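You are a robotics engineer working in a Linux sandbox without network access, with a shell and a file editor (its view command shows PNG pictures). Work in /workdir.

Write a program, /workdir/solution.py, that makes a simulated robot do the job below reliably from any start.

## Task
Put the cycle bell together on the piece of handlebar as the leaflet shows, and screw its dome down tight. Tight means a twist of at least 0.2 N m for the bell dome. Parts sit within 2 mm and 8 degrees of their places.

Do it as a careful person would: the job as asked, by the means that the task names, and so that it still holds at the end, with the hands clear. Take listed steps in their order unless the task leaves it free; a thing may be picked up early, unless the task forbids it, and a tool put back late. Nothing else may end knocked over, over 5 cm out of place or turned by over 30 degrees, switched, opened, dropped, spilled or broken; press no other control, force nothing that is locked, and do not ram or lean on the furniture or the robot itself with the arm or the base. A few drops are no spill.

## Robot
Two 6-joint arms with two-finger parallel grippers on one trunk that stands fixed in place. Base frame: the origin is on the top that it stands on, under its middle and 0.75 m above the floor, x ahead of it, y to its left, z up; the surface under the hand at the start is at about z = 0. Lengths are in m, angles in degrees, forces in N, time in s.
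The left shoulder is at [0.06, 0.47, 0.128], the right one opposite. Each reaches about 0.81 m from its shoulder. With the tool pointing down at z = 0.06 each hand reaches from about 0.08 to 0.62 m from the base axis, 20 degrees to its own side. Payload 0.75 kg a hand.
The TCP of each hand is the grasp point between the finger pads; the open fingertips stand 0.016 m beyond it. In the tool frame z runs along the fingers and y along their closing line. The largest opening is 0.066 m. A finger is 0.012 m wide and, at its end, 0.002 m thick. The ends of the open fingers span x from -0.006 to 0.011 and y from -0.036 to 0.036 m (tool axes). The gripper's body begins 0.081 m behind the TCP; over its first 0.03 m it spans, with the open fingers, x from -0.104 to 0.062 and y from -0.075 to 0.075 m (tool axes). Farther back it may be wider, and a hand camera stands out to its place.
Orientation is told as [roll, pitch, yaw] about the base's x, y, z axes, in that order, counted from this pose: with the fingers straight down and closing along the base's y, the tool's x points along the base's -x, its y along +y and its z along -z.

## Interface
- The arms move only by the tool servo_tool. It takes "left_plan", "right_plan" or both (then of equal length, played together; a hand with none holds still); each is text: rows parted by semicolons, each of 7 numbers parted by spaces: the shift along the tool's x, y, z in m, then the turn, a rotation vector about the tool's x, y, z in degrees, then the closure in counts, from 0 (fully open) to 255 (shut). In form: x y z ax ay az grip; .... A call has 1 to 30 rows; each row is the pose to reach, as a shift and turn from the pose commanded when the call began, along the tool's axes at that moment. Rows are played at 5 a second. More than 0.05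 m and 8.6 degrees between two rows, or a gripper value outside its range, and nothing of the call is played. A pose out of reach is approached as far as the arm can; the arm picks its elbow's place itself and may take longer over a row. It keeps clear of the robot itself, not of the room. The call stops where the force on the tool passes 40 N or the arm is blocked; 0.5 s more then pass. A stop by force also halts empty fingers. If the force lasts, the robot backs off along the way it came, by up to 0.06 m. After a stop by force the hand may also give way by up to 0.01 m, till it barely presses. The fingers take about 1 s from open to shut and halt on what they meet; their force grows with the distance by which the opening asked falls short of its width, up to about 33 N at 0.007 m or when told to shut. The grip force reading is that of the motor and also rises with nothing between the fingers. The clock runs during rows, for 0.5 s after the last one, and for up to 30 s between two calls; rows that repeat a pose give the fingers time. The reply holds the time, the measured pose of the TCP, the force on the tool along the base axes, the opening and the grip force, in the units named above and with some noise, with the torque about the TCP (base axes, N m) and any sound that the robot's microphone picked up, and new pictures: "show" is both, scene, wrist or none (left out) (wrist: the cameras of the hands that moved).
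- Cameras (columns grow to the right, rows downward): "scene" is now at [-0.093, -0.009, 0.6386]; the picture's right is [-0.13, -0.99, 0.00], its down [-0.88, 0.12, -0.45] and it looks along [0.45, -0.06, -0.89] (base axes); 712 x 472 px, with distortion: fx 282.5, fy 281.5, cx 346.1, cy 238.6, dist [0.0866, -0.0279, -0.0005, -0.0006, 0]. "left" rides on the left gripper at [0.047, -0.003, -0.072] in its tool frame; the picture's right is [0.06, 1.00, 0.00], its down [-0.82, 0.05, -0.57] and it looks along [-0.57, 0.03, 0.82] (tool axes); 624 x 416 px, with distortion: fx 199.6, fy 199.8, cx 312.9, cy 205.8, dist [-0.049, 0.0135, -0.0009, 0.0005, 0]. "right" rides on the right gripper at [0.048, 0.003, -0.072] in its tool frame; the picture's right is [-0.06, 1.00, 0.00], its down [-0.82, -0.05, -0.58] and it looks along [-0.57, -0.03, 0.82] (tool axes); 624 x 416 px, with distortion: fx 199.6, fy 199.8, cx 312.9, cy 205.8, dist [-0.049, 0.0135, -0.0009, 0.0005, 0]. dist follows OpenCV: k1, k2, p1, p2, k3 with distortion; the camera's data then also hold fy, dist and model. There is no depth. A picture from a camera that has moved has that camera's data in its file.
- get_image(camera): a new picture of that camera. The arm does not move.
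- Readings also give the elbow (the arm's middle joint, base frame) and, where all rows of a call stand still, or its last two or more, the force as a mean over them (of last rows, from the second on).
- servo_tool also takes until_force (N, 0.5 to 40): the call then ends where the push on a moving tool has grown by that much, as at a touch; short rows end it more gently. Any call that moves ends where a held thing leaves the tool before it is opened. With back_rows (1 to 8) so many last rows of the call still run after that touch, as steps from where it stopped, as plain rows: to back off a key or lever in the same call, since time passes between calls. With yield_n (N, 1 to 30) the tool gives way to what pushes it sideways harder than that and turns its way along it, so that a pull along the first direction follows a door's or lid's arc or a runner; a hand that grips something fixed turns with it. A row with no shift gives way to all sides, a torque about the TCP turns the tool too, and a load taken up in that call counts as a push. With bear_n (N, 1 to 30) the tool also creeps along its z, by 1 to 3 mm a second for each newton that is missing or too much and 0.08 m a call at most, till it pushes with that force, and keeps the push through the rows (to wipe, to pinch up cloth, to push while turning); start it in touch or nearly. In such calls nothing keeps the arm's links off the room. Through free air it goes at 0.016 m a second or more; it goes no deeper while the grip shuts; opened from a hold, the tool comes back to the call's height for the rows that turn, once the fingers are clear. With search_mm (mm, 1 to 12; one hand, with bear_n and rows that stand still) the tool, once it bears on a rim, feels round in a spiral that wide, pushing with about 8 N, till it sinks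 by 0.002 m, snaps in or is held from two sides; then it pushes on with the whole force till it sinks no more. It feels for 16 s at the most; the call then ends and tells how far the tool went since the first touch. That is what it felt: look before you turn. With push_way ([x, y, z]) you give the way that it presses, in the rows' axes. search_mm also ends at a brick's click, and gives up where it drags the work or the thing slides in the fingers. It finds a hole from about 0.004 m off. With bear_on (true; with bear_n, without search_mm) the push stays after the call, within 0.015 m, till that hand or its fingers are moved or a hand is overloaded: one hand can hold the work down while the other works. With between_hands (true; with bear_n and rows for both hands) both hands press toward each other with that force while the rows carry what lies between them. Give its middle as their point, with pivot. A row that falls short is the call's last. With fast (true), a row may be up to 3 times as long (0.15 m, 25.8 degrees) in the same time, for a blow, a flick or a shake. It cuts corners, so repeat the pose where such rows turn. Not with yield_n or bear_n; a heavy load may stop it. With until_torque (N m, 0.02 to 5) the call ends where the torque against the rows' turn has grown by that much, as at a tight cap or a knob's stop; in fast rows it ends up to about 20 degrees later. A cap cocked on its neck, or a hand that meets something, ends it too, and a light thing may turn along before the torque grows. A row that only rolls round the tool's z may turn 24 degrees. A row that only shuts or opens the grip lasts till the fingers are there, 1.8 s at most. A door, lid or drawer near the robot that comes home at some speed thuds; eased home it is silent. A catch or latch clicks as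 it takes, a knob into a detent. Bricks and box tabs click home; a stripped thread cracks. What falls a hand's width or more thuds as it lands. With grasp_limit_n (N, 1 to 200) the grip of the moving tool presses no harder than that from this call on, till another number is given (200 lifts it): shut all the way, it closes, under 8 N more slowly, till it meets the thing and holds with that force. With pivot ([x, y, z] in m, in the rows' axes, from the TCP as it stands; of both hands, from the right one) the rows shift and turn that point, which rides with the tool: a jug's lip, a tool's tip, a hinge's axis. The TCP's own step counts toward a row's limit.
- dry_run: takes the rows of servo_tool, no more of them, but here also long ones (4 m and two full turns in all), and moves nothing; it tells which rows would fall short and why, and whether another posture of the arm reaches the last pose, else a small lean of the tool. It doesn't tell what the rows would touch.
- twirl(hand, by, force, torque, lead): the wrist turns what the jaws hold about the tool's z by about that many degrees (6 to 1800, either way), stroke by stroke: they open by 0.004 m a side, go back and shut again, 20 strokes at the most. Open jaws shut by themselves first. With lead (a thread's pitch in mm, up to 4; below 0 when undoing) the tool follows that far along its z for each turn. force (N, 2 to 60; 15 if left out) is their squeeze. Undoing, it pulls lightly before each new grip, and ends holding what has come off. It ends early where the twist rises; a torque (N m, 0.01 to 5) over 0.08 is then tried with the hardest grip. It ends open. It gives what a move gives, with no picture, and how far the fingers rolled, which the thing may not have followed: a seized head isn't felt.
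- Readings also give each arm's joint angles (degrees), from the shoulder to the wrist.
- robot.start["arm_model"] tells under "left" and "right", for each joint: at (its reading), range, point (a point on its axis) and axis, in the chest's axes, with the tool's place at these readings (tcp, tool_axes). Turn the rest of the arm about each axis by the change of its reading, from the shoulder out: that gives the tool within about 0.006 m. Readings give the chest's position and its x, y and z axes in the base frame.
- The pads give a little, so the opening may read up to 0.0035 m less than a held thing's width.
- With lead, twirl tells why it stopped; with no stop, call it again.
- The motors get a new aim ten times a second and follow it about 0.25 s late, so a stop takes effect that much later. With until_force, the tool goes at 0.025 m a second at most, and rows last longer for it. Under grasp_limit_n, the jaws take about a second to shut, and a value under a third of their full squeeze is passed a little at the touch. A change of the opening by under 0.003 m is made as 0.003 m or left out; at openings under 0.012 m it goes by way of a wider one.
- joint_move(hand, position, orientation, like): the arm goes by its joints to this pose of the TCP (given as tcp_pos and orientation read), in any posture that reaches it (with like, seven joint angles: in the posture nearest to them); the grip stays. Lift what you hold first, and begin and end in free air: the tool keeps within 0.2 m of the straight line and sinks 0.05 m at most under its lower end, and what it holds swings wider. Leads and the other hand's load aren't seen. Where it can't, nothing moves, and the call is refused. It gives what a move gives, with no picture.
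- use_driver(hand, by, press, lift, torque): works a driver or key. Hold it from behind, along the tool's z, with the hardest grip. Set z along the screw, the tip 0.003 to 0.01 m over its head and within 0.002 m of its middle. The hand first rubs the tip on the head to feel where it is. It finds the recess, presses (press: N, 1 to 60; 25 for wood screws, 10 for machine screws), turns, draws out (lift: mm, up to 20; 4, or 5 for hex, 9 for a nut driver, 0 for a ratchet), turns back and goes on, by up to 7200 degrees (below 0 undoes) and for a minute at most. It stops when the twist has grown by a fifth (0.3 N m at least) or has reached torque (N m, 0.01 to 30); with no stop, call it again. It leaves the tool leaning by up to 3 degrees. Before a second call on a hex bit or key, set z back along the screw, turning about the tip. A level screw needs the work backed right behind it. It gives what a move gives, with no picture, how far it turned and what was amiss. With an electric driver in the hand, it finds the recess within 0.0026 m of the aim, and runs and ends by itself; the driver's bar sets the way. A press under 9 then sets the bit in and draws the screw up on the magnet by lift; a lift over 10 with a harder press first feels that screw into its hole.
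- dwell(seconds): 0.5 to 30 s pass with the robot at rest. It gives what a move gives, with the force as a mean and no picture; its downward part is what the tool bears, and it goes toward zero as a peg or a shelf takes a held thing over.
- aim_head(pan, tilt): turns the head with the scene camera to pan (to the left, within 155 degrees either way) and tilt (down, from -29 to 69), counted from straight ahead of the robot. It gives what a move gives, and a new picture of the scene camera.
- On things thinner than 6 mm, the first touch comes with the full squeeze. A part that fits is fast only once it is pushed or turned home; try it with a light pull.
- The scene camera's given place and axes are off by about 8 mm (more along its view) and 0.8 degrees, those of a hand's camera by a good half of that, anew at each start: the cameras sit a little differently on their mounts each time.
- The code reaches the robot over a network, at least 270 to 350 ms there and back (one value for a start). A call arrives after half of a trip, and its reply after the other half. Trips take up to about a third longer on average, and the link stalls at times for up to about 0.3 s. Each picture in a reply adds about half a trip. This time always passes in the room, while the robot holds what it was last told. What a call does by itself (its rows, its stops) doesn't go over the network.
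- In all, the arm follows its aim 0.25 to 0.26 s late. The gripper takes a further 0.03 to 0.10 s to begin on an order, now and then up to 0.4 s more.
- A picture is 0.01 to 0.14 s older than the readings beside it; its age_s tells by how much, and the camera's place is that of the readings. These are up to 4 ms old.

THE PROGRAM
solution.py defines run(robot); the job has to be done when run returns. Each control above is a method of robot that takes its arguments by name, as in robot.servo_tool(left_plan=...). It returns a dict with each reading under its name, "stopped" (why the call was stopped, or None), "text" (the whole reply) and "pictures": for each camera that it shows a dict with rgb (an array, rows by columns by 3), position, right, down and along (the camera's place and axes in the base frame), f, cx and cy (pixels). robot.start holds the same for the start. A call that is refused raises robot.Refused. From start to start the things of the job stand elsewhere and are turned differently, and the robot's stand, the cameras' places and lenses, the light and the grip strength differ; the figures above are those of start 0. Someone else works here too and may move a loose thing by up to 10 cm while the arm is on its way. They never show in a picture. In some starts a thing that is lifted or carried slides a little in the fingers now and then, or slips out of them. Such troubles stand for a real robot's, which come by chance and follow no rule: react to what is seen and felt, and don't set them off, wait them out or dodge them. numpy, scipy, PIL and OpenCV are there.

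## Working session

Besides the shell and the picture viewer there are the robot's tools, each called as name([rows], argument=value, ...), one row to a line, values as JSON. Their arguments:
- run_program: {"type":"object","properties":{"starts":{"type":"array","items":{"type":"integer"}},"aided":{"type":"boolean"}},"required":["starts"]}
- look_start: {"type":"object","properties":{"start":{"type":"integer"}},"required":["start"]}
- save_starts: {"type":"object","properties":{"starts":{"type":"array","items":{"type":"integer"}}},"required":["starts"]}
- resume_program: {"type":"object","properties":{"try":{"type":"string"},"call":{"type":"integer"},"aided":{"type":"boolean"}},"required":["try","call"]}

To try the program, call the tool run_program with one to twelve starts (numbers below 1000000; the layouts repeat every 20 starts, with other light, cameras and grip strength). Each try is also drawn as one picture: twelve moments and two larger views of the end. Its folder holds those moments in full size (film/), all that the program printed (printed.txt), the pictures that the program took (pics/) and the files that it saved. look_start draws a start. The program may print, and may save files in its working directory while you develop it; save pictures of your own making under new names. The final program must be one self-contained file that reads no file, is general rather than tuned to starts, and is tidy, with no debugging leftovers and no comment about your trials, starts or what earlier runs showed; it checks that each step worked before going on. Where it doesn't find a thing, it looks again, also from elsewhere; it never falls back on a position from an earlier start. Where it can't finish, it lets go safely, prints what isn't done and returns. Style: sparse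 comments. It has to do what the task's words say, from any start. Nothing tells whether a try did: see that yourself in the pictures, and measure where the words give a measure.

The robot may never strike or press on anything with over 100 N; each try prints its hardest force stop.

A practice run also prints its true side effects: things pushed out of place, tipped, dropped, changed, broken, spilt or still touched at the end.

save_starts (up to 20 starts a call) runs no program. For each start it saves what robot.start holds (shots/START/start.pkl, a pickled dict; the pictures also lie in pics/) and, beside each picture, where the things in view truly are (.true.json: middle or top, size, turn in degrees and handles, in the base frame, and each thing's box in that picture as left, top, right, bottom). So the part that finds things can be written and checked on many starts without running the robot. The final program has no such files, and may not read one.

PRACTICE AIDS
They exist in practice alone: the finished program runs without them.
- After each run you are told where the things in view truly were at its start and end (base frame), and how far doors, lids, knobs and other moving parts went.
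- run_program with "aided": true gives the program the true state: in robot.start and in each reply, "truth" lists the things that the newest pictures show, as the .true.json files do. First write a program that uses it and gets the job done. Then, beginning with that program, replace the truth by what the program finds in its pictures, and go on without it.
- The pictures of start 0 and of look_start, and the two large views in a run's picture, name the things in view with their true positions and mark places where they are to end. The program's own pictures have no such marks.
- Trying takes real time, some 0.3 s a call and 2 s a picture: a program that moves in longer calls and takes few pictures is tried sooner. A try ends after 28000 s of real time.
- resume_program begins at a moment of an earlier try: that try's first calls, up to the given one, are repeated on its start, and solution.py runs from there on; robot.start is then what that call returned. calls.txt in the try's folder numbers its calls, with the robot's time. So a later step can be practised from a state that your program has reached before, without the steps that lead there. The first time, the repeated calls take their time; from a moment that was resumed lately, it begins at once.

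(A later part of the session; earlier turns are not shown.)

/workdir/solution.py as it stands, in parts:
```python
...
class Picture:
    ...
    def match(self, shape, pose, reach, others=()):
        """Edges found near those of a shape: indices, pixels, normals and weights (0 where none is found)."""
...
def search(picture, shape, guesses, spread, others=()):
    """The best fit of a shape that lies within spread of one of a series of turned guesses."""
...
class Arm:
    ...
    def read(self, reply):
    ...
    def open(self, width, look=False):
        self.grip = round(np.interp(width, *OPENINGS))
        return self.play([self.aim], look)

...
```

run_program(starts=[340,341,342,343,344,345,346,347,348,349], aided=true)

```text
start 340: the program ran to its end; ended at 606 s after 237 calls; force stops 0; side effects: none; picture: runs/031_start340/film.png
truly, at the start (base frame, m): red thumb lever middle [0.385, 0.186, 0.008], turned -175.0 degrees; cream gear wheel middle [0.201, 0.15, 0.005], turned 69.0 degrees; blue gear bridge middle [0.416, -0.118, 0.003], turned -88.0 degrees; bell striker middle [0.354, -0.156, 0.011], turned -21.0 degrees; bell dome middle [0.306, 0.148, 0.015], turned -46.0 degrees; striker rest middle [0.335, -0.23, 0.01], turned -90.0 degrees; bell leaflet middle [0.644, -0.034, 0.133], turned -92.0 degrees; scrap tray middle [0.37, 0.52, 0.013], turned -90.0 degrees
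truly, at the end (base frame, m): red thumb lever middle [0.351, -0.023, 0.054], turned -90.0 degrees; bell dome middle [0.375, -0.02, 0.068], turned -58.0 degrees; striker rest middle [0.335, -0.23, 0.01], turned -90.0 degrees; scrap tray middle [0.37, 0.52, 0.013], turned -90.0 degrees; new seal middle [0.28, 0.6, 0.007], turned -90.0 degrees; cracked seal middle [0.465, 0.59, 0.007], turned -90.0 degrees
The bell is together; its dome took a twist of 0.43 N m.
calls 237 pics 99 t 606.0 cpu 52

start 341: the program ran to its end; ended at 711 s after 272 calls; force stops 0; side effects: none; picture: runs/031_start341/film.png
truly, at the start (base frame, m): red thumb lever middle [0.506, -0.051, 0.008], turned 2.0 degrees; cream gear wheel middle [0.32, 0.238, 0.005], turned 69.0 degrees; blue gear bridge middle [0.446, 0.026, 0.003], turned -48.0 degrees; bell striker middle [0.495, 0.073, 0.011], turned 44.0 degrees; bell dome middle [0.277, -0.063, 0.015], turned -24.0 degrees; striker rest middle [0.335, -0.18, 0.01], turned -90.0 degrees; bell leaflet middle [0.646, 0.118, 0.133], turned -91.0 degrees; scrap tray middle [0.37, 0.57, 0.013], turned -90.0 degrees
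truly, at the end (base frame, m): red thumb lever middle [0.351, 0.027, 0.054], turned -93.0 degrees; bell dome middle [0.375, 0.03, 0.068], turned -6.0 degrees; striker rest middle [0.335, -0.18, 0.01], turned -90.0 degrees; scrap tray middle [0.37, 0.57, 0.013], turned -90.0 degrees; new seal middle [0.28, 0.65, 0.007], turned -90.0 degrees; cracked seal middle [0.465, 0.64, 0.007], turned -90.0 degrees; bell leaflet middle [0.646, 0.118, 0.133], turned -91.0 degrees
The bell is together; its dome took a twist of 0.42 N m.
calls 272 pics 105 t 710.8 cpu 61

start 342: the program ran to its end; ended at 578 s after 218 calls; force stops 0; side effects: none; picture: runs/031_start342/film.png
truly, at the start (base frame, m): red thumb lever middle [0.184, 0.078, 0.008], turned 133.0 degrees; cream gear wheel middle [0.404, 0.088, 0.005], turned -111.0 degrees; blue gear bridge middle [0.253, -0.1, 0.003], turned -110.0 degrees; bell striker middle [0.344, 0.172, 0.011], turned 21.0 degrees; bell dome middle [0.331, -0.267, 0.015], turned 38.0 degrees; bell leaflet middle [0.531, 0.069, 0.133], turned -91.0 degrees; striker rest middle [0.285, -0.18, 0.01], turned -90.0 degrees
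truly, at the end (base frame, m): red thumb lever middle [0.301, 0.027, 0.054], turned -88.0 degrees; bell dome middle [0.325, 0.03, 0.068], turned 69.0 degrees; scrap tray middle [0.32, 0.57, 0.013], turned -90.0 degrees; striker rest middle [0.285, -0.18, 0.01], turned -90.0 degrees; cracked seal middle [0.415, 0.64, 0.007], turned -90.0 degrees; new seal middle [0.23, 0.65, 0.007], turned -90.0 degrees; bell leaflet middle [0.531, 0.069, 0.133], turned -91.0 degrees
The bell is together; its dome took a twist of 0.57 N m.
calls 218 pics 86 t 577.5 cpu 54

start 343: the program ran to its end; ended at 574 s after 210 calls; force stops 0; side effects: none; picture: runs/031_start343/film.png
truly, at the start (base frame, m): red thumb lever middle [0.26, 0.124, 0.008], turned -165.0 degrees; cream gear wheel middle [0.311, 0.085, 0.005], turned -25.0 degrees; blue gear bridge middle [0.193, -0.028, 0.003], turned -32.0 degrees; bell striker middle [0.213, -0.149, 0.011], turned -153.0 degrees; bell dome middle [0.123, -0.173, 0.015], turned 127.0 degrees; striker rest middle [0.235, -0.23, 0.01], turned -90.0 degrees; bell leaflet middle [0.52, -0.078, 0.133], turned -89.0 degrees
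truly, at the end (base frame, m): red thumb lever middle [0.251, -0.023, 0.054], turned -89.0 degrees; bell dome middle [0.275, -0.02, 0.068], turned 117.0 degrees; scrap tray middle [0.27, 0.52, 0.013], turned -90.0 degrees; striker rest middle [0.235, -0.23, 0.01], turned -90.0 degrees; cracked seal middle [0.365, 0.59, 0.007], turned -90.0 degrees; new seal middle [0.18, 0.6, 0.007], turned -90.0 degrees; bell leaflet middle [0.52, -0.078, 0.133], turned -89.0 degrees; pump leaflet middle [0.539, 0.71, 0.133], turned -90.0 degrees
The bell is together; its dome took a twist of 0.45 N m.
calls 210 pics 87 t 573.5 cpu 60

start 344: the program ran to its end; ended at 609 s after 221 calls; force stops 0; side effects: none; picture: runs/031_start344/film.png
truly, at the start (base frame, m): red thumb lever middle [0.274, 0.089, 0.008], turned 63.0 degrees; cream gear wheel middle [0.481, -0.018, 0.005], turned 26.0 degrees; blue gear bridge middle [0.441, -0.083, 0.003], turned -78.0 degrees; bell striker middle [0.485, 0.083, 0.011], turned 27.0 degrees; bell dome middle [0.214, -0.071, 0.015], turned 37.0 degrees; striker rest middle [0.335, -0.18, 0.01], turned -90.0 degrees; bell leaflet middle [0.644, 0.005, 0.133], turned -90.0 degrees
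truly, at the end (base frame, m): red thumb lever middle [0.351, 0.027, 0.054], turned -88.0 degrees; bell dome middle [0.375, 0.03, 0.068], turned 15.0 degrees; striker rest middle [0.335, -0.18, 0.01], turned -90.0 degrees; scrap tray middle [0.37, 0.57, 0.013], turned -90.0 degrees; new seal middle [0.28, 0.65, 0.007], turned -90.0 degrees; cracked seal middle [0.465, 0.64, 0.007], turned -90.0 degrees
Trouble: the gear wheel has moved.
The bell is together; its dome took a twist of 0.50 N m.
calls 221 pics 89 t 608.6 cpu 59

start 345: the program ran to its end; ended at 671 s after 246 calls; force stops 0; side effects: none; picture: runs/031_start345/film.png
truly, at the start (base frame, m): red thumb lever middle [0.407, 0.059, 0.008], turned -5.0 degrees; cream gear wheel middle [0.24, 0.069, 0.005], turned -100.0 degrees; blue gear bridge middle [0.362, -0.057, 0.003], turned -71.0 degrees; bell striker middle [0.423, -0.075, 0.011], turned -3.0 degrees; bell dome middle [0.134, 0.086, 0.015], turned -131.0 degrees; striker rest middle [0.285, -0.18, 0.01], turned -90.0 degrees; bell leaflet middle [0.566, -0.061, 0.133], turned -91.0 degrees
truly, at the end (base frame, m): red thumb lever middle [0.301, 0.027, 0.054], turned -86.0 degrees; bell dome middle [0.325, 0.03, 0.068], turned -125.0 degrees; scrap tray middle [0.32, 0.57, 0.013], turned -90.0 degrees; striker rest middle [0.285, -0.18, 0.01], turned -90.0 degrees; cracked seal middle [0.415, 0.64, 0.007], turned -90.0 degrees; new seal middle [0.23, 0.65, 0.007], turned -90.0 degrees; bell leaflet middle [0.566, -0.061, 0.133], turned -91.0 degrees
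Trouble: the gear wheel has moved.
The bell is together; its dome took a twist of 0.54 N m.
calls 246 pics 101 t 671.1 cpu 68

start 346: the program ran to its end; ended at 530 s after 204 calls; force stops 0; side effects: none; picture: runs/031_start346/film.png
truly, at the start (base frame, m): red thumb lever middle [0.358, -0.091, 0.008], turned -4.0 degrees; cream gear wheel middle [0.15, 0.075, 0.005], turned -156.0 degrees; blue gear bridge middle [0.358, -0.215, 0.003], turned -75.0 degrees; bell striker middle [0.087, -0.058, 0.011], turned -83.0 degrees; bell dome middle [0.347, -0.306, 0.015], turned -140.0 degrees; bell leaflet middle [0.533, -0.052, 0.133], turned -87.0 degrees; striker rest middle [0.235, -0.28, 0.01], turned -90.0 degrees
truly, at the end (base frame, m): red thumb lever middle [0.251, -0.073, 0.054], turned -89.0 degrees; blue gear bridge middle [0.265, -0.079, 0.06], turned 145.0 degrees; bell dome middle [0.275, -0.07, 0.068], turned -110.0 degrees; scrap tray middle [0.27, 0.47, 0.013], turned -90.0 degrees; striker rest middle [0.235, -0.28, 0.01], turned -90.0 degrees; cracked seal middle [0.365, 0.54, 0.007], turned -90.0 degrees; new seal middle [0.18, 0.55, 0.007], turned -90.0 degrees; pump leaflet middle [0.539, 0.66, 0.133], turned -90.0 degrees; bell leaflet middle [0.533, -0.052, 0.133], turned -87.0 degrees
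The bell is together; its dome took a twist of 0.53 N m.
calls 204 pics 78 t 529.8 cpu 52

start 347: the program ran to its end; ended at 578 s after 215 calls; force stops 0; side effects: none; picture: runs/031_start347/film.png
truly, at the start (base frame, m): red thumb lever middle [0.448, 0.25, 0.008], turned -163.0 degrees; cream gear wheel middle [0.256, 0.14, 0.005], turned 74.0 degrees; blue gear bridge middle [0.462, -0.124, 0.003], turned -80.0 degrees; bell striker middle [0.391, -0.257, 0.011], turned -129.0 degrees; bell dome middle [0.276, -0.029, 0.015], turned -173.0 degrees; striker rest middle [0.335, -0.18, 0.01], turned -90.0 degrees; bell leaflet middle [0.629, -0.026, 0.133], turned -92.0 degrees
truly, at the end (base frame, m): red thumb lever middle [0.351, 0.027, 0.054], turned -89.0 degrees; bell dome middle [0.375, 0.03, 0.068], turned 179.0 degrees; striker rest middle [0.335, -0.18, 0.01], turned -90.0 degrees; scrap tray middle [0.37, 0.57, 0.013], turned -90.0 degrees; new seal middle [0.28, 0.65, 0.007], turned -90.0 degrees; cracked seal middle [0.465, 0.64, 0.007], turned -90.0 degrees
The bell is together; its dome took a twist of 0.53 N m.
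calls 215 pics 95 t 577.5 cpu 52

start 348: the program ran to its end; ended at 698 s after 255 calls; force stops 0; side effects: none; picture: runs/031_start348/film.png
truly, at the start (base frame, m): red thumb lever middle [0.258, 0.02, 0.008], turned 115.0 degrees; cream gear wheel middle [0.475, -0.02, 0.005], turned -16.0 degrees; blue gear bridge middle [0.324, 0.011, 0.003], turned -93.0 degrees; bell striker middle [0.477, 0.025, 0.011], turned -151.0 degrees; bell dome middle [0.385, 0.163, 0.015], turned -40.0 degrees; striker rest middle [0.335, -0.18, 0.01], turned -90.0 degrees; bell leaflet middle [0.637, -0.006, 0.133], turned -88.0 degrees
truly, at the end (base frame, m): red thumb lever middle [0.351, 0.026, 0.054], turned -88.0 degrees; bell dome middle [0.375, 0.03, 0.068], turned -67.0 degrees; striker rest middle [0.335, -0.18, 0.01], turned -90.0 degrees; scrap tray middle [0.37, 0.57, 0.013], turned -90.0 degrees; new seal middle [0.28, 0.65, 0.007], turned -90.0 degrees; cracked seal middle [0.465, 0.64, 0.007], turned -90.0 degrees
Trouble: the striker has moved.
The bell is together; its dome took a twist of 0.43 N m.
calls 255 pics 104 t 697.8 cpu 64

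start 349: the program ran to its end; ended at 596 s after 224 calls; force stops 0; side effects: none; picture: runs/031_start349/film.png
truly, at the start (base frame, m): red thumb lever middle [0.452, 0.127, 0.008], turned 49.0 degrees; cream gear wheel middle [0.464, -0.07, 0.005], turned -43.0 degrees; blue gear bridge middle [0.338, -0.165, 0.003], turned -62.0 degrees; bell striker middle [0.276, 0.014, 0.011], turned -61.0 degrees; bell dome middle [0.216, -0.076, 0.015], turned 40.0 degrees; striker rest middle [0.335, -0.23, 0.01], turned -90.0 degrees; bell leaflet middle [0.639, -0.02, 0.133], turned -90.0 degrees
truly, at the end (base frame, m): red thumb lever middle [0.351, -0.023, 0.054], turned -88.0 degrees; cream gear wheel middle [0.375, -0.035, 0.051], turned 171.0 degrees; blue gear bridge middle [0.365, -0.029, 0.06], turned -34.0 degrees; bell dome middle [0.375, -0.02, 0.068], turned 12.0 degrees; striker rest middle [0.335, -0.23, 0.01], turned -90.0 degrees; scrap tray middle [0.37, 0.52, 0.013], turned -90.0 degrees; new seal middle [0.28, 0.6, 0.007], turned -90.0 degrees; cracked seal middle [0.465, 0.59, 0.007], turned -90.0 degrees
The bell is together; its dome took a twist of 0.47 N m.
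calls 224 pics 97 t 596.0 cpu 52
```

```bash
cd /workdir; python3 dev/check.py 031; cat src/b_shapes.py | head -255
```

```text
031_start340 |lev 0.0 +0 t2 @38 |gea 1.0 +0 t0 @64 |bri 0.9 +0 t1 @96 |str 0.0 +0 t0 @125 |dom 0.0 +0 t0 @146 F15 [0.5] NOT IN:1
031_start341 |lev 0.0 -3 t3 @34 |gea 0.0 +0 t0 @95 |bri 0.9 +0 t2 @142 |str 0.0 +0 t0 @170 |dom 0.0 +0 t0 @193 F16 [0.5] STRAIGHTEN:1 RELAY:2
031_start342 |lev 0.0 +2 t3 @32 |gea 1.0 +0 t0 @73 |bri 0.9 +0 t2 @94 |str 0.0 +0 t0 @117 |dom 0.0 +0 t0 @140 F15 [0.62]
031_start343 |lev 0.0 +1 t3 @32 |gea 0.0 +0 t1 @56 |bri 0.9 +0 t2 @81 |str 0.0 +0 t0 @114 |dom 0.0 +0 t0 @136 F15 [0.5] SLID:2
031_start344 |lev 0.0 +2 t3 @28 |gea 0.0 +0 t1 @75 |bri 0.9 +0 t2 @97 |str 0.0 +0 t0 @123 |dom 0.0 +0 t0 @148/162 F11 [0.55] TROUBLE:1
031_start345 |lev 0.0 +4 t3 @29 |gea 0.0 +0 t0 @67 |bri 0.9 +0 t2 @113 |str 0.0 +0 t0 @148 |dom 0.0 +0 t0 @172 F13 [0.59] RELAY:2 TROUBLE:1
031_start346 |lev 0.0 +1 t3 @30 |gea 0.0 +0 t0 @58 |bri 0.9 +0 t2 @84 |str 0.0 +0 t0 @107 |dom 0.0 +0 t0 @128 F10 [0.58]
031_start347 |lev 0.0 +1 t3 @31 |gea 1.0 +0 t1 @55 |bri 0.9 +1 t2 @89 |str 0.0 +3 t0 @117 |dom 0.0 +0 t0 @143 F20 [0.61] SLID:1
031_start348 |lev 1.0 +2 t2 @32 |gea 0.0 +0 t0 @70 |bri 0.9 +0 t1 @120 |str 0.0 -1 t0 @157/159 |dom 0.0 +0 t0 @185 F17 [0.51] NOT IN:1 RELAY:2 TROUBLE:1
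031_start349 |lev 0.0 +2 t3 @31 |gea 0.0 +0 t1 @69 |bri 0.9 +0 t2 @91 |str 0.0 +0 t0 @117 |dom 0.0 +0 t0 @149 F16 [0.52]
# ---------------------------------------------------------------- shapes

# Colour cues: weights on red, green and blue that rise from outside an edge to inside it.
DARK = np.array([-1, -1, -1.]) / 3
BLUE = np.array([-1, 0, 1.])
RED = np.array([.8, -.96, 0])
PALE = np.array([0, .2, .8])
BRASS = np.array([.48, .4, -.88])
ALONG_Y = np.array([[1., 0, 0], [0, 0, -1], [0, 1, 0]])
OUTLINE, FACE, ALWAYS = 0, 1, 2


def circle(r, x=0., y=0., n=24, start=0, end=360):
    a = np.radians(np.linspace(start, end, n, endpoint=end - start < 360))
    return np.c_[x + r * np.cos(a), y + r * np.sin(a)]


def box(x0, x1, y0, y1):
    return np.array([[x0, y0], [x1, y0], [x1, y1], [x0, y1]], float)


def stadium(half, r):
    return np.r_[circle(r, half, 0, 9, -90, 90), circle(r, -half, 0, 9, 90, 270)]


class Shape:
    """Convex prisms that fill space, and samples of the edges by which a camera knows them."""

    def __init__(self, step=1.):
        self.step, self.solids, self.rows = step, [], []

    def line(self, a, b, out1, out2, cue, weight=1., signed=True, kind=OUTLINE, owner=-1):
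        length = np.linalg.norm(b - a)
        n = max(1, round(length / self.step))
        for t in (np.arange(n) + .5) / n:
            self.rows.append(np.r_[a + t * (b - a), (b - a) / length, out1, out2, cue,
                                   weight * min(1, length / n / self.step), signed, kind, owner])

    def prism(self, polygon, z0, z1, cue=None, axes=np.eye(3), ends=(0, 1), **style):
        sides = np.roll(polygon, -1, 0) - polygon
        out = np.c_[unit(np.c_[sides[:, 1], -sides[:, 0]]), np.zeros(len(sides))] @ axes.T
        low, high = [np.c_[polygon, np.full(len(sides), z)] @ axes.T for z in (z0, z1)]
        up = axes[:, 2]
        self.solids.append((np.r_[out, [up, -up]], np.r_[(out * low).sum(1), z1, -z0], np.r_[low, high]))
        if cue is None:
            return
        style["owner"] = len(self.solids) - 1
        for i in range(len(sides)):
            self.line(low[i], high[i], out[i], out[i - 1], cue, **style)
            for end in ends:
                rim = (low, high)[end]
                self.line(rim[i - 1], rim[i], out[i - 1], (-up, up)[end], cue, **style)

    def hole(self, r, x, z0, z1, weight):
        for z, facing in ((z0, -1), (z1, 1)):
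            self.ring(circle(r, x, 0, 12), z, DARK, facing=facing, weight=weight)

    def ring(self, polygon, z, cue, closed=True, facing=1, **style):
        points = np.c_[polygon, np.full(len(polygon), z)]
        for i in range(0 if closed else 1, len(points)):
            a, b = points[i - 1], points[i]
            self.line(a, b, unit(np.cross(b - a, [0, 0, 1])), [0, 0, facing], cue, kind=FACE, **style)

    def done(self):
        rows = np.array(self.rows)
        self.points, self.along, self.out1, self.out2, self.cue = [rows[:, i:i + 3] for i in range(0, 15, 3)]
        self.weight, self.signed, self.kind, self.owner = rows[:, 15:].T
        self.middle = np.average(self.points, 0, self.weight)
        self.skin = np.concatenate([self.points] + [corners for _, _, corners in self.solids])
        return self

    def moved(self, pose):
        self.points = apply(pose, self.points)
        self.along, self.out1, self.out2 = [v @ pose[:3, :3].T for v in (self.along, self.out1, self.out2)]
        return self

    def distance(self, points):
        """How near the points come to the shape; 40 stands for anything farther."""
        least = 40.
        points = points[((points > self.skin.min(0) - least) & (points < self.skin.max(0) + least)).all(1)]
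        for out, level, corners in self.solids if len(points) else ():
            near = points[((points > corners.min(0) - least) & (points < corners.max(0) + least)).all(1)]
            least = (near @ out.T - level).max(1).min(initial=least)
        return least

    def hides(self, eye, points, owner=None, shrink=.3):
        hidden = np.zeros(len(points), bool)
        for i, (out, level, _) in enumerate(self.solids):
            rate = (points - eye) @ out.T
            rate[abs(rate) < 1e-9] = 1e-9
            t = (level - shrink - out @ eye) / rate
            crossed = np.where(rate < 0, t, 0).max(1) < np.minimum(np.where(rate > 0, t, 1).min(1), 1)
            hidden |= crossed if owner is None else crossed & (owner != i)
        return hidden

    def visible(self, eye):
        """Indices of the edge samples seen from eye, with their directions along and outward across the view."""
        view = eye - self.points
        faces1, faces2 = (view * self.out1).sum(1) > 0, (view * self.out2).sum(1) > 0
        i = np.flatnonzero(np.where(self.kind == OUTLINE, faces1 != faces2, faces2 | (self.kind == ALWAYS)))
        i = i[~self.hides(eye, self.points[i], self.owner[i])]
        out = self.out1[i] + self.out2[i] * (self.kind[i, None] == OUTLINE)
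        across = unit(np.cross(self.along[i], view[i]))
        return i, self.along[i], across * np.sign((across * out).sum(1))[:, None]


class Dome(Shape):
    """A smooth convex body of revolution, known by its silhouette alone."""

    def __init__(self, radius=29.3, skirt=10., height=29., power=2.35):
        super().__init__()
        a = np.linspace(0, np.pi / 2, 30)
        profile = [(radius, 0.)] + list(zip(radius * np.cos(a) ** (2 / power), skirt + (height - skirt) * np.sin(a) ** (2 / power)))
        self.middle = np.array([0, 0, 14.])
        self.points = np.concatenate([np.c_[circle(r, n=120), np.full(120, z)] for r, z in profile])
        self.weight, self.signed = np.ones(len(self.points)), np.zeros(len(self.points))
        self.cue = np.tile(-2 * DARK, (len(self.points), 1))
        for r, z0, z1 in ((radius, 0, 19), (24, 19, 25), (15, 25, height)):
            self.prism(circle(r), z0, z1)
        self.skin = self.points[::7]

    def visible(self, eye):
        axis = unit(self.middle - eye)
        u = unit(np.cross(axis, [.6, .8, 0]))
        across = circle(1, n=120) @ [u, np.cross(axis, u)]
        view = self.points - eye
        return (across @ (view / (view @ axis)[:, None]).T).argmax(1), np.cross(axis, across), across


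FRONT_PIN, SIDE_PIN = (-19., -2.), (0., -15.)
FLOOR, RIM, PIN_TOP, POST_TOP = 46., 50.2, 63., 78.


def stand_shape():
    s = Shape(2.)
    s.prism(box(-28, 28, -72, 72), 0, 3.8, BLUE)
    for y in (43.4, -56.8):
        s.prism(box(-14.6, 14.6, 3.8, 42.2), y, y + 13.4, BLUE, ALONG_Y, weight=.3)
    s.prism(circle(11, 0, 29.2), -68, 68, PALE, ALONG_Y, weight=.2, signed=False)
    s.prism(circle(27.5, n=48), 41.3, FLOOR, PALE, ends=(0,), weight=.3, signed=False)
    s.ring(circle(27.55, n=44, start=-160, end=160), RIM, PALE, closed=False, signed=False)
    s.ring(circle(26, n=44, start=-160, end=160), RIM, DARK, closed=False, weight=.4)
    for x in (-20, 20):
        for y in (-64, 64):
            s.ring(circle(4.6, x, y, 12), 5, -BLUE)
    s.prism(circle(3, n=8), FLOOR, POST_TOP)
    for pin in (FRONT_PIN, SIDE_PIN):
        s.prism(circle(1.5, *pin, 6), FLOOR, PIN_TOP)
    return s.done()


def lever_shape():
    s = Shape()
    s.prism(circle(4.36), 0, 9.3, RED)
    s.prism(box(-22.4, -2.6, -3.45, 3.45), .2, 2.4, RED)
    pad = [[-25.5, -8.1], [-23.4, -8.1], [-22.4, -7.1], [-22.4, 7.1], [-23.4, 8.1], [-25.5, 8.1], [-26.5, 7.1], [-26.5, -7.1]]
    s.prism(np.array(pad), .5, 14, RED, weight=.6)
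    sector = np.r_[[[3, -.8]], circle(18.1, n=4, start=-14, end=14), [[3, .8]]]
    s.prism(sector @ turn(z=-28.5)[:2, :2].T, 0, 2.4, RED)
    s.hole(1.95, 0, 0, 9.3, 2)
    return s.done()


def gear_shape():
    s = Shape()
    s.prism(circle(9.4, n=36), 3.6, 9.8, PALE)
    s.prism(circle(4.5, n=12), 0, 3.6, PALE, ends=(0,), signed=False)
    s.hole(1.86, 0, 0, 9.8, 3)
    return s.done()


def bridge_shape():
    s = Shape()
    s.prism(stadium(11.45, 4), 0, 6.3, BLUE)
    for x in (-11.5, 11.5):
        s.hole(1.85, x, 0, 6.3, 2)
    return s.done()


def striker_shape():
    s = Shape()
    s.prism(circle(5.75), 0, 15.2, DARK, weight=.3)
    s.prism(stadium(15, 5.6), 15.2, 18, .3 * DARK - .7 * BRASS)
    s.hole(3.25, 0, 0, 18, 2)
    for x in (-15, 15):
        s.prism(circle(5.15, x), 18, 21.7, BRASS)
        s.ring(circle(1.67, x, 0, 8), 22.2, -BRASS)
    return s.done()


# Corners of a finger in the tool frame, with y counted from the inner face of its tip.
FINGER = np.array([[17.04, 21.64, -29.53], [8.42, 2.65, 13.85], [8.41, .04, 15.78], [-1.76, -.08, 15.58],
                   [-16.89, 4.16, -25.75], [-25, 6.42, -47.99], [-19.63, 7.96, -58.4], [-19.41, 7.86, -62.86]])
TIP = np.array([3.3, 0, 15.7])


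def finger_corners(width, side):
    return (FINGER + [0, width / 2, 0]) * [1, side, 1]


def finger_shape(width):
    s = Shape()
    for side in (-1, 1):
        corners = finger_corners(width, side)
        for i, out in ((0, (1, .5, .3)), (2, (0, -1, 1)), (3, (-1, -1, 0)), (4, (-1, -1, 0)), (6, (-1, -1, 0))):
            s.line(corners[i], corners[i + 1], np.array(out) * [1, side, 1], np.zeros(3), DARK, kind=ALWAYS)
    return s.done()


def slab(z, x0, x1, y0, y1, step, filled=False):
    xs, ys = [np.linspace(a, b, int((b - a) / step) + 2) for a, b in ((x0, x1), (y0, y1))]
    return [(x, y, z) for x in xs for y in ys if filled or x in (x0, x1) or y in (y0, y1)]


@lru_cache(None)
def gripper_points(*widths):
    """Points on the gripper's surface at the given openings, the closer together the nearer the fingertips."""
    sections = np.array([[-81, -27, 27, 5, 42], [-48, -26, 22, 5, 30], [-29.5, -19, 18, 3, 22.5], [15.7, -1.8, 8.4, 0, 2.2]])
    finger = []
    for z in [*np.linspace(15.7, -44, 20), -50, -57, -65, -73]:
        finger += slab(z, *[np.interp(z, sections[:, 0], c) for c in sections.T[1:]], 3.5 if z > -45 else 8)
    finger = np.concatenate([np.array(finger) + [0, width / 2, 0] for width in widths])
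    body = slab(-80, -105, 63, -76, 76, 10, True) + slab(-66, 36, 64, -18, 18, 8, True)
    for z, x in ((-95, -112), (-111, -118), (-130, -118), (-150, -118)):
        body += slab(z, x, 63, -76, 76, 15)
    return np.r_[finger, finger * [1, -1, 1], body]


def rest_shape():
    s = Shape(2.)
    s.prism(box(-25, 25, -20, 20), 0, 4, BLUE + PALE / 2)
    s.prism(circle(3, n=8), 4, 19)
    return s.done()


def block(polygon, z0, z1, axes=np.eye(3)):
    s = Shape(50.)
    s.prism(polygon, z0, z1, DARK, axes)
    return s.done()


STAND = stand_shape()
MAST_FOOT = block(circle(54, n=12), 0, 20)
MAST = block(np.array([[-28, 0], [28, 0], [-105, 500], [-200, 500]]), -24, 24, ALONG_Y)
SHOULDER = block(circle(125, n=12), 0, 100)
# The leaflet leans back from its front edge, which runs along y through the origin.
LEAFLET = block(np.array([[0, 0], [200, 0], [155, 268]]), -215, 215, ALONG_Y)

# A place to hold a part. x, y, z: its middle; yaw: the tool's turn on it; width: its size between the fingers;
# bite: how far the fingertips reach past it; cost: how poor a choice it is; handle: not used to mount the part;
# roll: 90 where the fingers close on the part's top and bottom.
Grip = namedtuple("Grip", "x y z yaw width bite cost handle roll", defaults=(0, False, 0))


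class Part:
```

```bash
cd /workdir; cat src/c_vision.py src/c_wfind.py
```

```text
# ---------------------------------------------------------------- fitting shapes to pictures

Fit = namedtuple("Fit", "pose quality seen information")


class Picture:
    """A picture with its lens, the camera's pose, and what is known to block the view."""

    def __init__(self, data):
        self.rgb = np.asarray(data["rgb"], np.float32)
        self.focal = np.array([data["f"], data.get("fy", data["f"])])
        self.centre = np.array([data["cx"], data["cy"]])
        self.dist = np.array(data.get("dist", np.zeros(5)), float)
        u, _, vt = np.linalg.svd(np.array([data["right"], data["down"], data["along"]]).T)
        self.camera = frame(u @ vt, np.array(data["position"]) * 1000)
        self.blocked = np.zeros(self.rgb.shape[:2], bool)

    def project(self, points):
        """Pixels of points given in the camera's frame."""
        z = np.maximum(points[..., 2], 1e-3)
        x, y = points[..., 0] / z, points[..., 1] / z
        k1, k2, p1, p2, k3 = self.dist
        r = np.minimum(x * x + y * y, 4)
        g = 1 + r * (k1 + r * (k2 + r * k3))
        bent = [x * g + 2 * p1 * x * y + p2 * (r + 2 * x * x), y * g + p1 * (r + 2 * y * y) + 2 * p2 * x * y]
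        return np.stack(bent, -1) * self.focal + self.centre

    def pixels(self, points):
        return self.project(apply(inv(self.camera), points))

    def rays(self, pixels):
        matrix = np.array([[self.focal[0], 0, self.centre[0]], [0, self.focal[1], self.centre[1]], [0, 0, 1]])
        flat = cv2.undistortPoints(np.asarray(pixels, float).reshape(-1, 1, 2), matrix, self.dist)[:, 0]
        return np.c_[flat, np.ones(len(flat))] @ self.camera[:3, :3].T

    def ground(self, pixels, z=0.):
        rays, eye = self.rays(pixels), self.camera[:3, 3]
        return eye + rays * ((z - eye[2]) / np.minimum(rays[:, 2:], -1e-3))

    def shows(self, points):
        local = apply(inv(self.camera), points)
        pixels = self.project(local)
        ok = (local[:, 2] > 15) & (abs(local[:, :2]) < 2 * local[:, 2:]).all(1)
        ok &= (pixels > 4).all(1) & (pixels < np.array(self.blocked.shape[::-1]) - 5).all(1)
        ok[ok] = ~self.blocked[tuple(np.round(pixels[ok, ::-1]).astype(int).T)]
        return ok

    def block_fingers(self, mount, width):
        mask = np.zeros(self.blocked.shape, np.uint8)
        for side in (-1, 1):
            edge = self.project(apply(inv(mount), finger_corners(width, side)[[0, 1, 2, 3, 4, 5, 7]]))
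            far = self.centre[0] + side * 900
            rest = [[edge[-1, 0], 900], [far, 900], [far, edge[0, 1] - 25], edge[0] + [side * 60, -8]]
            cv2.fillPoly(mask, [np.round(np.r_[edge, rest]).astype(np.int32)], 1)
        self.blocked = cv2.dilate(mask, cv2.getStructuringElement(cv2.MORPH_ELLIPSE, (5, 5))) > 0

    def outline(self, shape, pose, others=()):
        """The visible edge samples of a shape: indices, pixels and outward normals."""
        eye = self.camera[:3, 3]
        i, along, across = shape.visible(apply(inv(pose), eye))
        points = apply(pose, shape.points[i])
        ok = self.shows(points)
        for other, place in others:
            ok[ok] = ~other.hides(apply(inv(place), eye), apply(inv(place), points[ok]), shrink=-1.)
        i = i[ok]
        pixels, ahead, beside = [self.pixels(apply(pose, shape.points[i] + .1 * d)) for d in (0, along[ok], across[ok])]
        normals = unit(ahead - pixels)[:, ::-1] * [1, -1]
        return i, pixels, normals * np.sign((normals * (beside - pixels)).sum(1))[:, None]

    def contrast(self, shape, i, pixels, normals, reach):
        """Each sample's edge strength at offsets along its normal."""
        offsets = np.arange(-reach - 1.5, reach + 1.6, .5)
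        grid = pixels[:, None] + offsets[:, None] * normals[:, None]
        along = (normals[:, ::-1] * [-.8, .8])[:, None]
        colours = sum(cv2.remap(self.rgb, (grid + k * along).astype(np.float32), None, cv2.INTER_CUBIC,
                                borderMode=cv2.BORDER_REPLICATE) for k in (-1, 0, 1)) / 3
        v = (colours * shape.cue[i, None]).sum(2)
        step = (v[:, :-4] + v[:, 1:-3] - v[:, 3:-1] - v[:, 4:]) / 2
        return offsets[2:-2], np.where(shape.signed[i, None] > 0, step, abs(step))

    def match(self, shape, pose, reach, others=()):
        """Edges found near those of a shape: indices, pixels, normals and weights (0 where none is found)."""
        i, pixels, normals = self.outline(shape, pose, others)
        if not len(i):
            return i, pixels, normals, np.zeros(0)
        offsets, step = self.contrast(shape, i, pixels, normals, reach)
        inner = step[:, 1:-1]
        peak = (inner >= step[:, :-2]) & (inner > step[:, 2:]) & (inner > 4)
        best = np.where(peak, np.sqrt(abs(inner)) / (1 + (offsets[1:-1] / reach) ** 2), 0).argmax(1)
        rows = np.arange(len(i))
        a, b, c = [step[rows, best + k] for k in range(3)]
        shift = (offsets[best + 1] + .25 * (a - c) / np.minimum(a - 2 * b + c, -1e-6)) * peak[rows, best]
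        return i, pixels + shift[:, None] * normals, normals, shape.weight[i] * b * b / (b * b + 100) * peak[rows, best]

    def best_shift(self, shape, pose, reach, others=()):
        """The shift in pixels at which a shape's outline agrees best with the picture, and how well."""
        i, pixels, normals = self.outline(shape, pose, others)
        if len(i) < 12:
            return np.zeros(2), 0.
        offsets, step = self.contrast(shape, i, pixels, normals, int(reach * 1.5))
        shifts = np.mgrid[-reach:reach + 1, -reach:reach + 1].reshape(2, -1).T
        k = np.clip(np.round((shifts @ normals.T - offsets[0]) * 2).astype(int), 0, len(offsets) - 1)
        score = np.tanh(cv2.dilate(step, np.ones((1, 3))) / 15)[np.arange(len(i)), k] @ shape.weight[i] / shape.weight[i].sum()
        return shifts[score.argmax()], score.max()

    def strength(self, shape, pose):
        """The mean contrast right on a shape's outline."""
        return self.contrast(shape, *self.outline(shape, pose), 0)[1].max(1).mean()

    def lined_up(self, shape, pose, reach, others=()):
        """The pose moved level to where the shape's outline agrees best with the picture, and how well it does."""
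        for within in (reach, reach // 3 + 1):
            shift, score = self.best_shift(shape, pose, within, others)
            point = apply(pose, shape.middle)
            pose = frame(None, self.ground(self.pixels(point) + shift, point[2])[0] - point) @ pose
        return pose, score

    def fit(self, shape, guess, sigma, reaches=(4, 3, 2, 2), others=(), start=None, axes=None):
        """The pose that fits the edges best, given a guess and its spread (or covariance) along its own or the given axes."""
        axes = guess if axes is None else axes
        local = inv(axes) @ guess
        x = np.zeros(6) if start is None else untwist(inv(axes) @ start @ inv(local))
        prior = np.linalg.inv(sigma if np.ndim(sigma) == 2 else np.diag(np.square(sigma)))
        for reach in reaches:
            i, pixels, normals, weights = self.match(shape, axes @ twist(x) @ local, reach, others)
            if np.count_nonzero(weights) < 8:
                return Fit(guess, 0., 0., np.zeros((6, 6)))

            def misses(v):
                return ((self.pixels(apply(axes @ twist(v) @ local, shape.points[i])) - pixels) * normals).sum(1)

            slopes = np.array([(misses(x + .01 * e) - misses(x)) / .01 for e in np.eye(6)]).T
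            for _ in range(3):
                miss = misses(x)
                weighted = slopes.T * weights / (1 + (5 * miss / reach) ** 2)
                x = x - np.linalg.solve(weighted @ slopes + prior, weighted @ miss + prior @ x)
        seen = shape.weight[i].sum()
        return Fit(axes @ twist(x) @ local, weights @ (abs(misses(x)) < .8) / seen, seen, weighted @ slopes)


# ---------------------------------------------------------------- finding things

CELL = 2.
GRID = np.moveaxis(np.mgrid[-80:720:CELL, -440:440:CELL], 0, -1)
# What a fallen part may lie on: its height, and its half size about the stand's middle.
SUPPORTS = (0, None), (3.8, (30, 74)), (FLOOR + 2, (30, 30))
ROBOT = [(MAST, at()), (MAST_FOOT, at()), (SHOULDER, at(60, 470)), (SHOULDER, at(60, -470))]


def ramp(v, low, high):
    return np.clip((v - low) / (high - low), 0, 1).astype(np.float32)


def cells(points):
    return np.round((points[..., 1::-1] - GRID[0, 0, ::-1]) / CELL).astype(np.int32)


def average(values, polygon, yaw=0.):
    """The mean of a map over a polygon laid on each of its cells."""
    corners = (polygon @ turn(z=yaw)[:2, :2].T)[:, ::-1] / CELL
    r = int(abs(corners).max()) + 1
    kernel = cv2.fillPoly(np.zeros((2 * r + 1, 2 * r + 1), np.float32), [np.round(corners + r).astype(np.int32)], 1)
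    return cv2.filter2D(values, -1, kernel / kernel.sum(), borderType=cv2.BORDER_CONSTANT)


class TopView:
    """A picture laid flat at the height z, as maps of how each place differs from the wood, and from an earlier picture."""

    def __init__(self, picture, z=0., earlier=None):
        self.picture, self.z, self.eye = picture, z, picture.camera[:3, 3]
        points = np.dstack([GRID, np.full(GRID.shape[:2], z)])
        self.free = picture.shows(points.reshape(-1, 3)).reshape(GRID.shape[:2])
        self.free &= np.linalg.norm(points - self.eye, axis=2) < 3 * (self.eye[2] - z)
        pixels = picture.pixels(points).astype(np.float32)
        logs = np.log(cv2.remap(picture.rgb, pixels, None, cv2.INTER_LINEAR) + 6)
        self.hide(ROBOT)
        warm = self.free & (logs[..., 0] - logs[..., 2] > .5) & (logs[..., 0] - logs[..., 1] < .6)
        logs -= np.median(logs[warm], 0) if warm.sum() > 500 else np.log([130, 98, 65])
        light, red, blue = logs.mean(2), logs[..., 0] - logs[..., 1], logs @ [-.5, -.5, 1]
        around = cv2.medianBlur(np.uint8(255 * ramp(light, -2, 2)), 41) / 255 * 4 - 2
        self.maps = {"red": ramp(red, .08, .2) * ramp(logs @ [1, -2, 1], .25, .55), "blue": ramp(blue, .6, .9), "vivid": ramp(blue, 1.05, 1.4),
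                     "pale": ramp(blue, .12, .28) * ramp(-blue, -.85, -.6) * ramp(light, -.6, -.2),
                     "white": ramp(blue, .12, .28) * ramp(light, 0, .4),
                     "wood": ramp(-np.hypot(red, blue), -.22, -.1),
                     "dark": ramp(around - light, .3, .8) * ramp(-red, -.15, -.03) * ramp(-blue, -.9, -.7),
                     "brass": ramp(-blue, .05, .2) * ramp(-red, -.2, -.1) * ramp(light - around, -.5, -.1)}
        if earlier is not None:
            change = abs(cv2.GaussianBlur(picture.rgb - earlier.rgb, (0, 0), 1)).max(2)
            self.maps["changed"] = ramp(cv2.remap(change, pixels, None, cv2.INTER_LINEAR), 8, 25)

    def hide(self, things, margin=3):
        mask = np.zeros(self.free.shape, np.uint8)
        for shape, pose in things:
            for _, _, corners in shape.solids:
                view = apply(pose, corners) - self.eye
                shadow = self.eye + view * np.minimum((self.z - self.eye[2]) / np.minimum(view[:, 2:], -1e-3), 8)
                hull = cv2.convexHull(cells(shadow))
                cv2.polylines(cv2.fillConvexPoly(mask, hull, 1), [hull], True, 1, margin)
        self.free &= mask == 0

    def __getitem__(self, colour):
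        return self.maps[colour] * self.free

    def peaks(self, score, least, apart, most):
        score, found = score * self.free, []
        while len(found) < most and score.max() > least:
            found.append((GRID[np.unravel_index(score.argmax(), score.shape)], score.max()))
            score[np.linalg.norm(GRID - found[-1][0], axis=2) < apart] = 0
        return found

    def leaflet(self):
        """The leaflet's front edge: a long white band with wood before it."""
        found = []
        for yaw in range(-30, 31, 2):
            white = average(self["white"], box(2, 16, -210, 210), yaw)
            score = white - average(self["white"], box(-16, -2, -210, 210), yaw) + white * average(self["wood"], box(-40, -4, -210, 210), yaw)
            found += [(value, at(*spot, 0, yaw)) for spot, value in self.peaks(score, .8, 0, 1)]
        return max(found, key=lambda f: f[0])[1] if found else None

    def stand(self):
        fits = []
        for spot, _ in self.peaks(average(self["blue"], box(-28, 28, -72, 72)), .15, 80, 2):
            fits.append(search(self.picture, STAND, [at(*spot, 0, yaw) for yaw in range(-40, 41, 5)], 36))
        return max(fits, key=lambda f: f.quality, default=None)

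    def spots(self, part, fallen=False):
        """Places where the colours suit a part, with how well they do."""
        score = average(self[part.colour], circle(part.radius))
        if part is STRIKER:
            dark = average(self["dark"], circle(10))
            score = 4 * np.sqrt(abs(score * dark)) * average(self["wood"], circle(40))
            if fallen:
                score = np.maximum(score, dark - average(self["dark"], circle(28)))
        elif part is BRIDGE and fallen:
            score = np.maximum(average(self["vivid"], circle(8)), score - average(self["blue"], circle(20)))
        elif part.colour == "pale":
            score = 1.8 * (score - average(self["pale"], circle(part.radius * 1.5)))
        elif part is LEVER:
            score = 2 * score
        if fallen and "changed" in self.maps:
            blob = average(self["changed"], circle(part.radius / 2 + 4)) - average(self["changed"], circle(2 * part.radius + 15))
            score = np.maximum(.4 * np.minimum(score, 1), 1.5 * blob)
        return self.peaks(score, .1, 1.5 * part.radius + 10, 4 + 2 * fallen)

    def fits(self, part, others, stand=None):
        """A part fitted at each place that has its colours, with a mark for how likely it is there.
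        With the stand's pose given, the part is one that fell: it may lie tipped, or on the stand."""
        found = []
        for spot, colour in self.spots(part, stand is not None):
            fits = lying(self.picture, part, np.r_[spot, self.z], others, stand)
            fit = max(fits, key=evidence)
            found.append((fit.quality * min(1, colour / .7) * min(1, fit.seen / 35), part, fit))
        return found


def evidence(fit):
    return fit.seen * (fit.quality - .2)


def level_axes(shape, pose):
    return frame(None, apply(pose, shape.middle))


def search(picture, shape, guesses, spread, others=()):
    """The best fit of a shape that lies within spread of one of a series of turned guesses."""
    distance = np.linalg.norm(apply(guesses[0], shape.middle) - picture.camera[:3, 3])
    reach = int(np.clip(spread * picture.focal[0] / distance, 3, 30))
    starts, scores = zip(*[picture.lined_up(shape, guess, reach, others) for guess in guesses])
    scores = np.array(scores)
    # Each peak over the turns gets its chance, and so do the turns next to the highest.
    peaks = scores + .1 * (scores >= np.maximum(np.roll(scores, 1), np.roll(scores, -1)))
    fits = [picture.fit(shape, starts[k], (15, 15, .3, .1, .1, 10), (3, 2, 2, 2), others, axes=level_axes(shape, starts[k]))
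            for k in np.argsort(-peaks)[:5]]
    return max(fits, key=lambda f: f.quality)


def lying(picture, part, point, others, stand=None):
    """Fits of a part that is seen toward a point: upright on the table or, given the stand, in each way that it may lie."""
    fits = []
    for level, reach in SUPPORTS if stand is not None else SUPPORTS[:1]:
        for rest in part.rests if stand is not None else part.rests[:1]:
            spot = picture.ground(picture.pixels(point), level + part.centre(rest)[2])[0]
            if reach is None or (abs(apply(inv(stand), spot)[:2]) < reach).all():
                fits.append(search(picture, part.shape, [at(*spot[:2], level) @ pose for pose in part.headings(rest, 8)], 16, others))
    return fits


def identify(pictures, part, points, others, stand):
    """The pose of a fallen part near one of the points that suits the pictures best: flat or, if much likelier, leaning."""
    found = []
    for k, point in product(range(len(pictures)), points):
        for start in lying(pictures[k], part, point, others, stand):
            for sigma, trust in (((3, 3, 1, .5, .5, 5), 1.), ((3, 3, 4, 15, 15, 8), .8)):
                pose, spread, fits = start.pose, np.diag(np.square(sigma)), []
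                for picture in pictures[k:] + pictures[:k]:
                    fits.append(picture.fit(part.shape, pose, spread, (5, 4, 3, 2, 2), others, axes=level_axes(part.shape, pose)))
                    pose = fits[-1].pose
                    spread = np.linalg.inv(np.linalg.inv(spread) + fits[-1].information) + np.diag([1, 1, 1, 1, 1, 1.])
                found.append((trust * sum(map(evidence, fits)), min(f.quality for f in fits), pose))
    return max(found, key=lambda f: f[0])[1:]


def survey(picture, parts, leaflet, others, fallen, stand, earlier):
    """Where a picture shows the parts: marks and poses for each, the likeliest first."""
    view = TopView(picture, 6., earlier)
    view.hide([(LEAFLET, leaflet)])
    fits = [f for part in parts if part in fallen for f in view.fits(part, others, stand)]
    view.hide(others)
    fits += [f for part in parts if part not in fallen for f in view.fits(part, others)]
    found, taken = {part: [] for part in parts}, []
    for mark, part, fit in sorted(fits, key=lambda f: -f[0]):
        middle = part.centre(fit.pose)
        if mark > .15 and all(np.linalg.norm(middle - place) > .8 * max(radius, part.radius) for place, radius in taken):
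            if not found[part]:
                taken.append((middle, part.radius))
            found[part].append((mark, fit.pose))
    return found
```

```bash
cd /workdir; cat > dev/final.py <<'E'
import glob,re,ast
src=''.join(open(f).read() for f in sorted(glob.glob('/workdir/src/*.py')))
lines=[l for l in src.split('\n') if not re.match(r'\s*note\(',l)]
out='\n'.join(lines)
assert not re.search(r'\bnote\(|_tb|truth|open\(["\']',out)
t=ast.parse(out)
open('/workdir/solution.py','w').write(out)
names=[n.name for n in ast.walk(t) if isinstance(n,(ast.FunctionDef,ast.ClassDef))]
for n in t.body:
    if isinstance(n,ast.Assign): names+=[x.id for tt in n.targets for x in ast.walk(tt) if isinstance(x,ast.Name)]
    if isinstance(n,(ast.Import,ast.ImportFrom)): names+=[a.asname or a.name for a in n.names]
print('unused',[n for n in set(names) if len(re.findall(r'\b%s\b'%n,out))<2])
attrs=set(re.findall(r'self\.(\w+)',out)); print('attrs once',[a for a in attrs if len(re.findall(r'\.%s\b'%a,out))<2 and 'def '+a not in out])
for f in ast.walk(t):
    if isinstance(f,ast.FunctionDef):
        st={x.id for x in ast.walk(f) if isinstance(x,ast.Name) and isinstance(x.ctx,ast.Store)}|{a.arg for a in f.args.args}
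        ld={x.id for x in ast.walk(f) if isinstance(x,ast.Name) and isinstance(x.ctx,ast.Load)}
        if st-ld-{'_','self'}: print('unused local',f.name,st-ld-{'_','self'})
print(len(lines),'lines; over 140:',sum(len(l)>140 for l in lines),'over 130:',sum(len(l)>130 for l in lines),'over 120:',sum(len(l)>120 for l in lines))
E
python3 dev/final.py; awk 'length>132 {print FILENAME": "FNR": "$0}' src/*.py | grep -v "note(" | cut -c1-200
```

```text
unused ['__getitem__']
attrs once []
1767 lines; over 140: 6 over 130: 15 over 120: 56
src/c_wfind.py: 41:         self.maps = {"red": ramp(red, .08, .2) * ramp(logs @ [1, -2, 1], .25, .55), "blue": ramp(blue, .6, .9), "vivid": ramp(blue, 1.05, 1.4),
src/c_wfind.py: 76:             score = white - average(self["white"], box(-16, -2, -210, 210), yaw) + white * average(self["wood"], box(-40, -4, -210, 210), yaw)
src/c_wfind.py: 144:                 fits.append(search(picture, part.shape, [at(*spot[:2], level) @ pose for pose in part.headings(rest, 8)], 16, others))
src/d_arm.py: 171:         found = [picture.fit(fingers, np.eye(4), sigma, (10, 8, 6, 4, 3, 2), start=start).pose for start in starts for picture, fingers in views]
src/d_arm.py: 183:         self.sightings.append((self.joints, self.mount @ inv(picture.camera) @ fit.pose, np.linalg.cholesky(np.linalg.inv(spread)).T))
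src/e_plan.py: 110:     """How far a tool has to turn about its closing line not to lean too far over the table; inf if a part would not settle from there.
src/e_plan.py: 155:         near = [thing._replace(margin=min(thing.margin, thing.shape.distance(apply(inv(thing.pose) @ end, points)) - 1)) for thing in things]
src/f_load.py: 39:         slid = max([picture.fit(shape, guess, (3, .5, 2, 1.5, 10, 12), (6, 4, 3, 2, 2), start=pads @ twist(v) @ inv(pads) @ guess, axes=pads)
src/g_table.py: 120:                 if mark > least and not any(p is part and (by is arm or by is not None) and gap(pose, place) < 15 for p, by, place in self.misleading):
src/g_table.py: 193:             fit = max(fit, picture.fit(STAND, arm.stand, (4, 4, 3, 1, 1, 1), (6, 4, 3, 2, 2), others, start), key=lambda f: f.quality)
src/h_job.py: 46:             floor = RELAY_COST + sum(min([o.cost for found in ways for o in found.values()], default=NO_WAY) for ways in (starts, goals))
src/h_job.py: 168:                 best = min((option(arm, hold, spot @ pose @ twin, things, SPARES, 20, falls) for pose, twin in poses), key=lambda o: o.cost)
src/h_job.py: 207:                 arm.move(load.tool_for(raised(target, -1 if inside else max(entry - 6, -1))), 1.5 if inside else .6, look=True, touch=True)
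src/h_job.py: 419:         print("Not done: %s." % "; ".join(undone) if undone else "The bell is together; its dome took a twist of %.2f N m." % self.twist)
```

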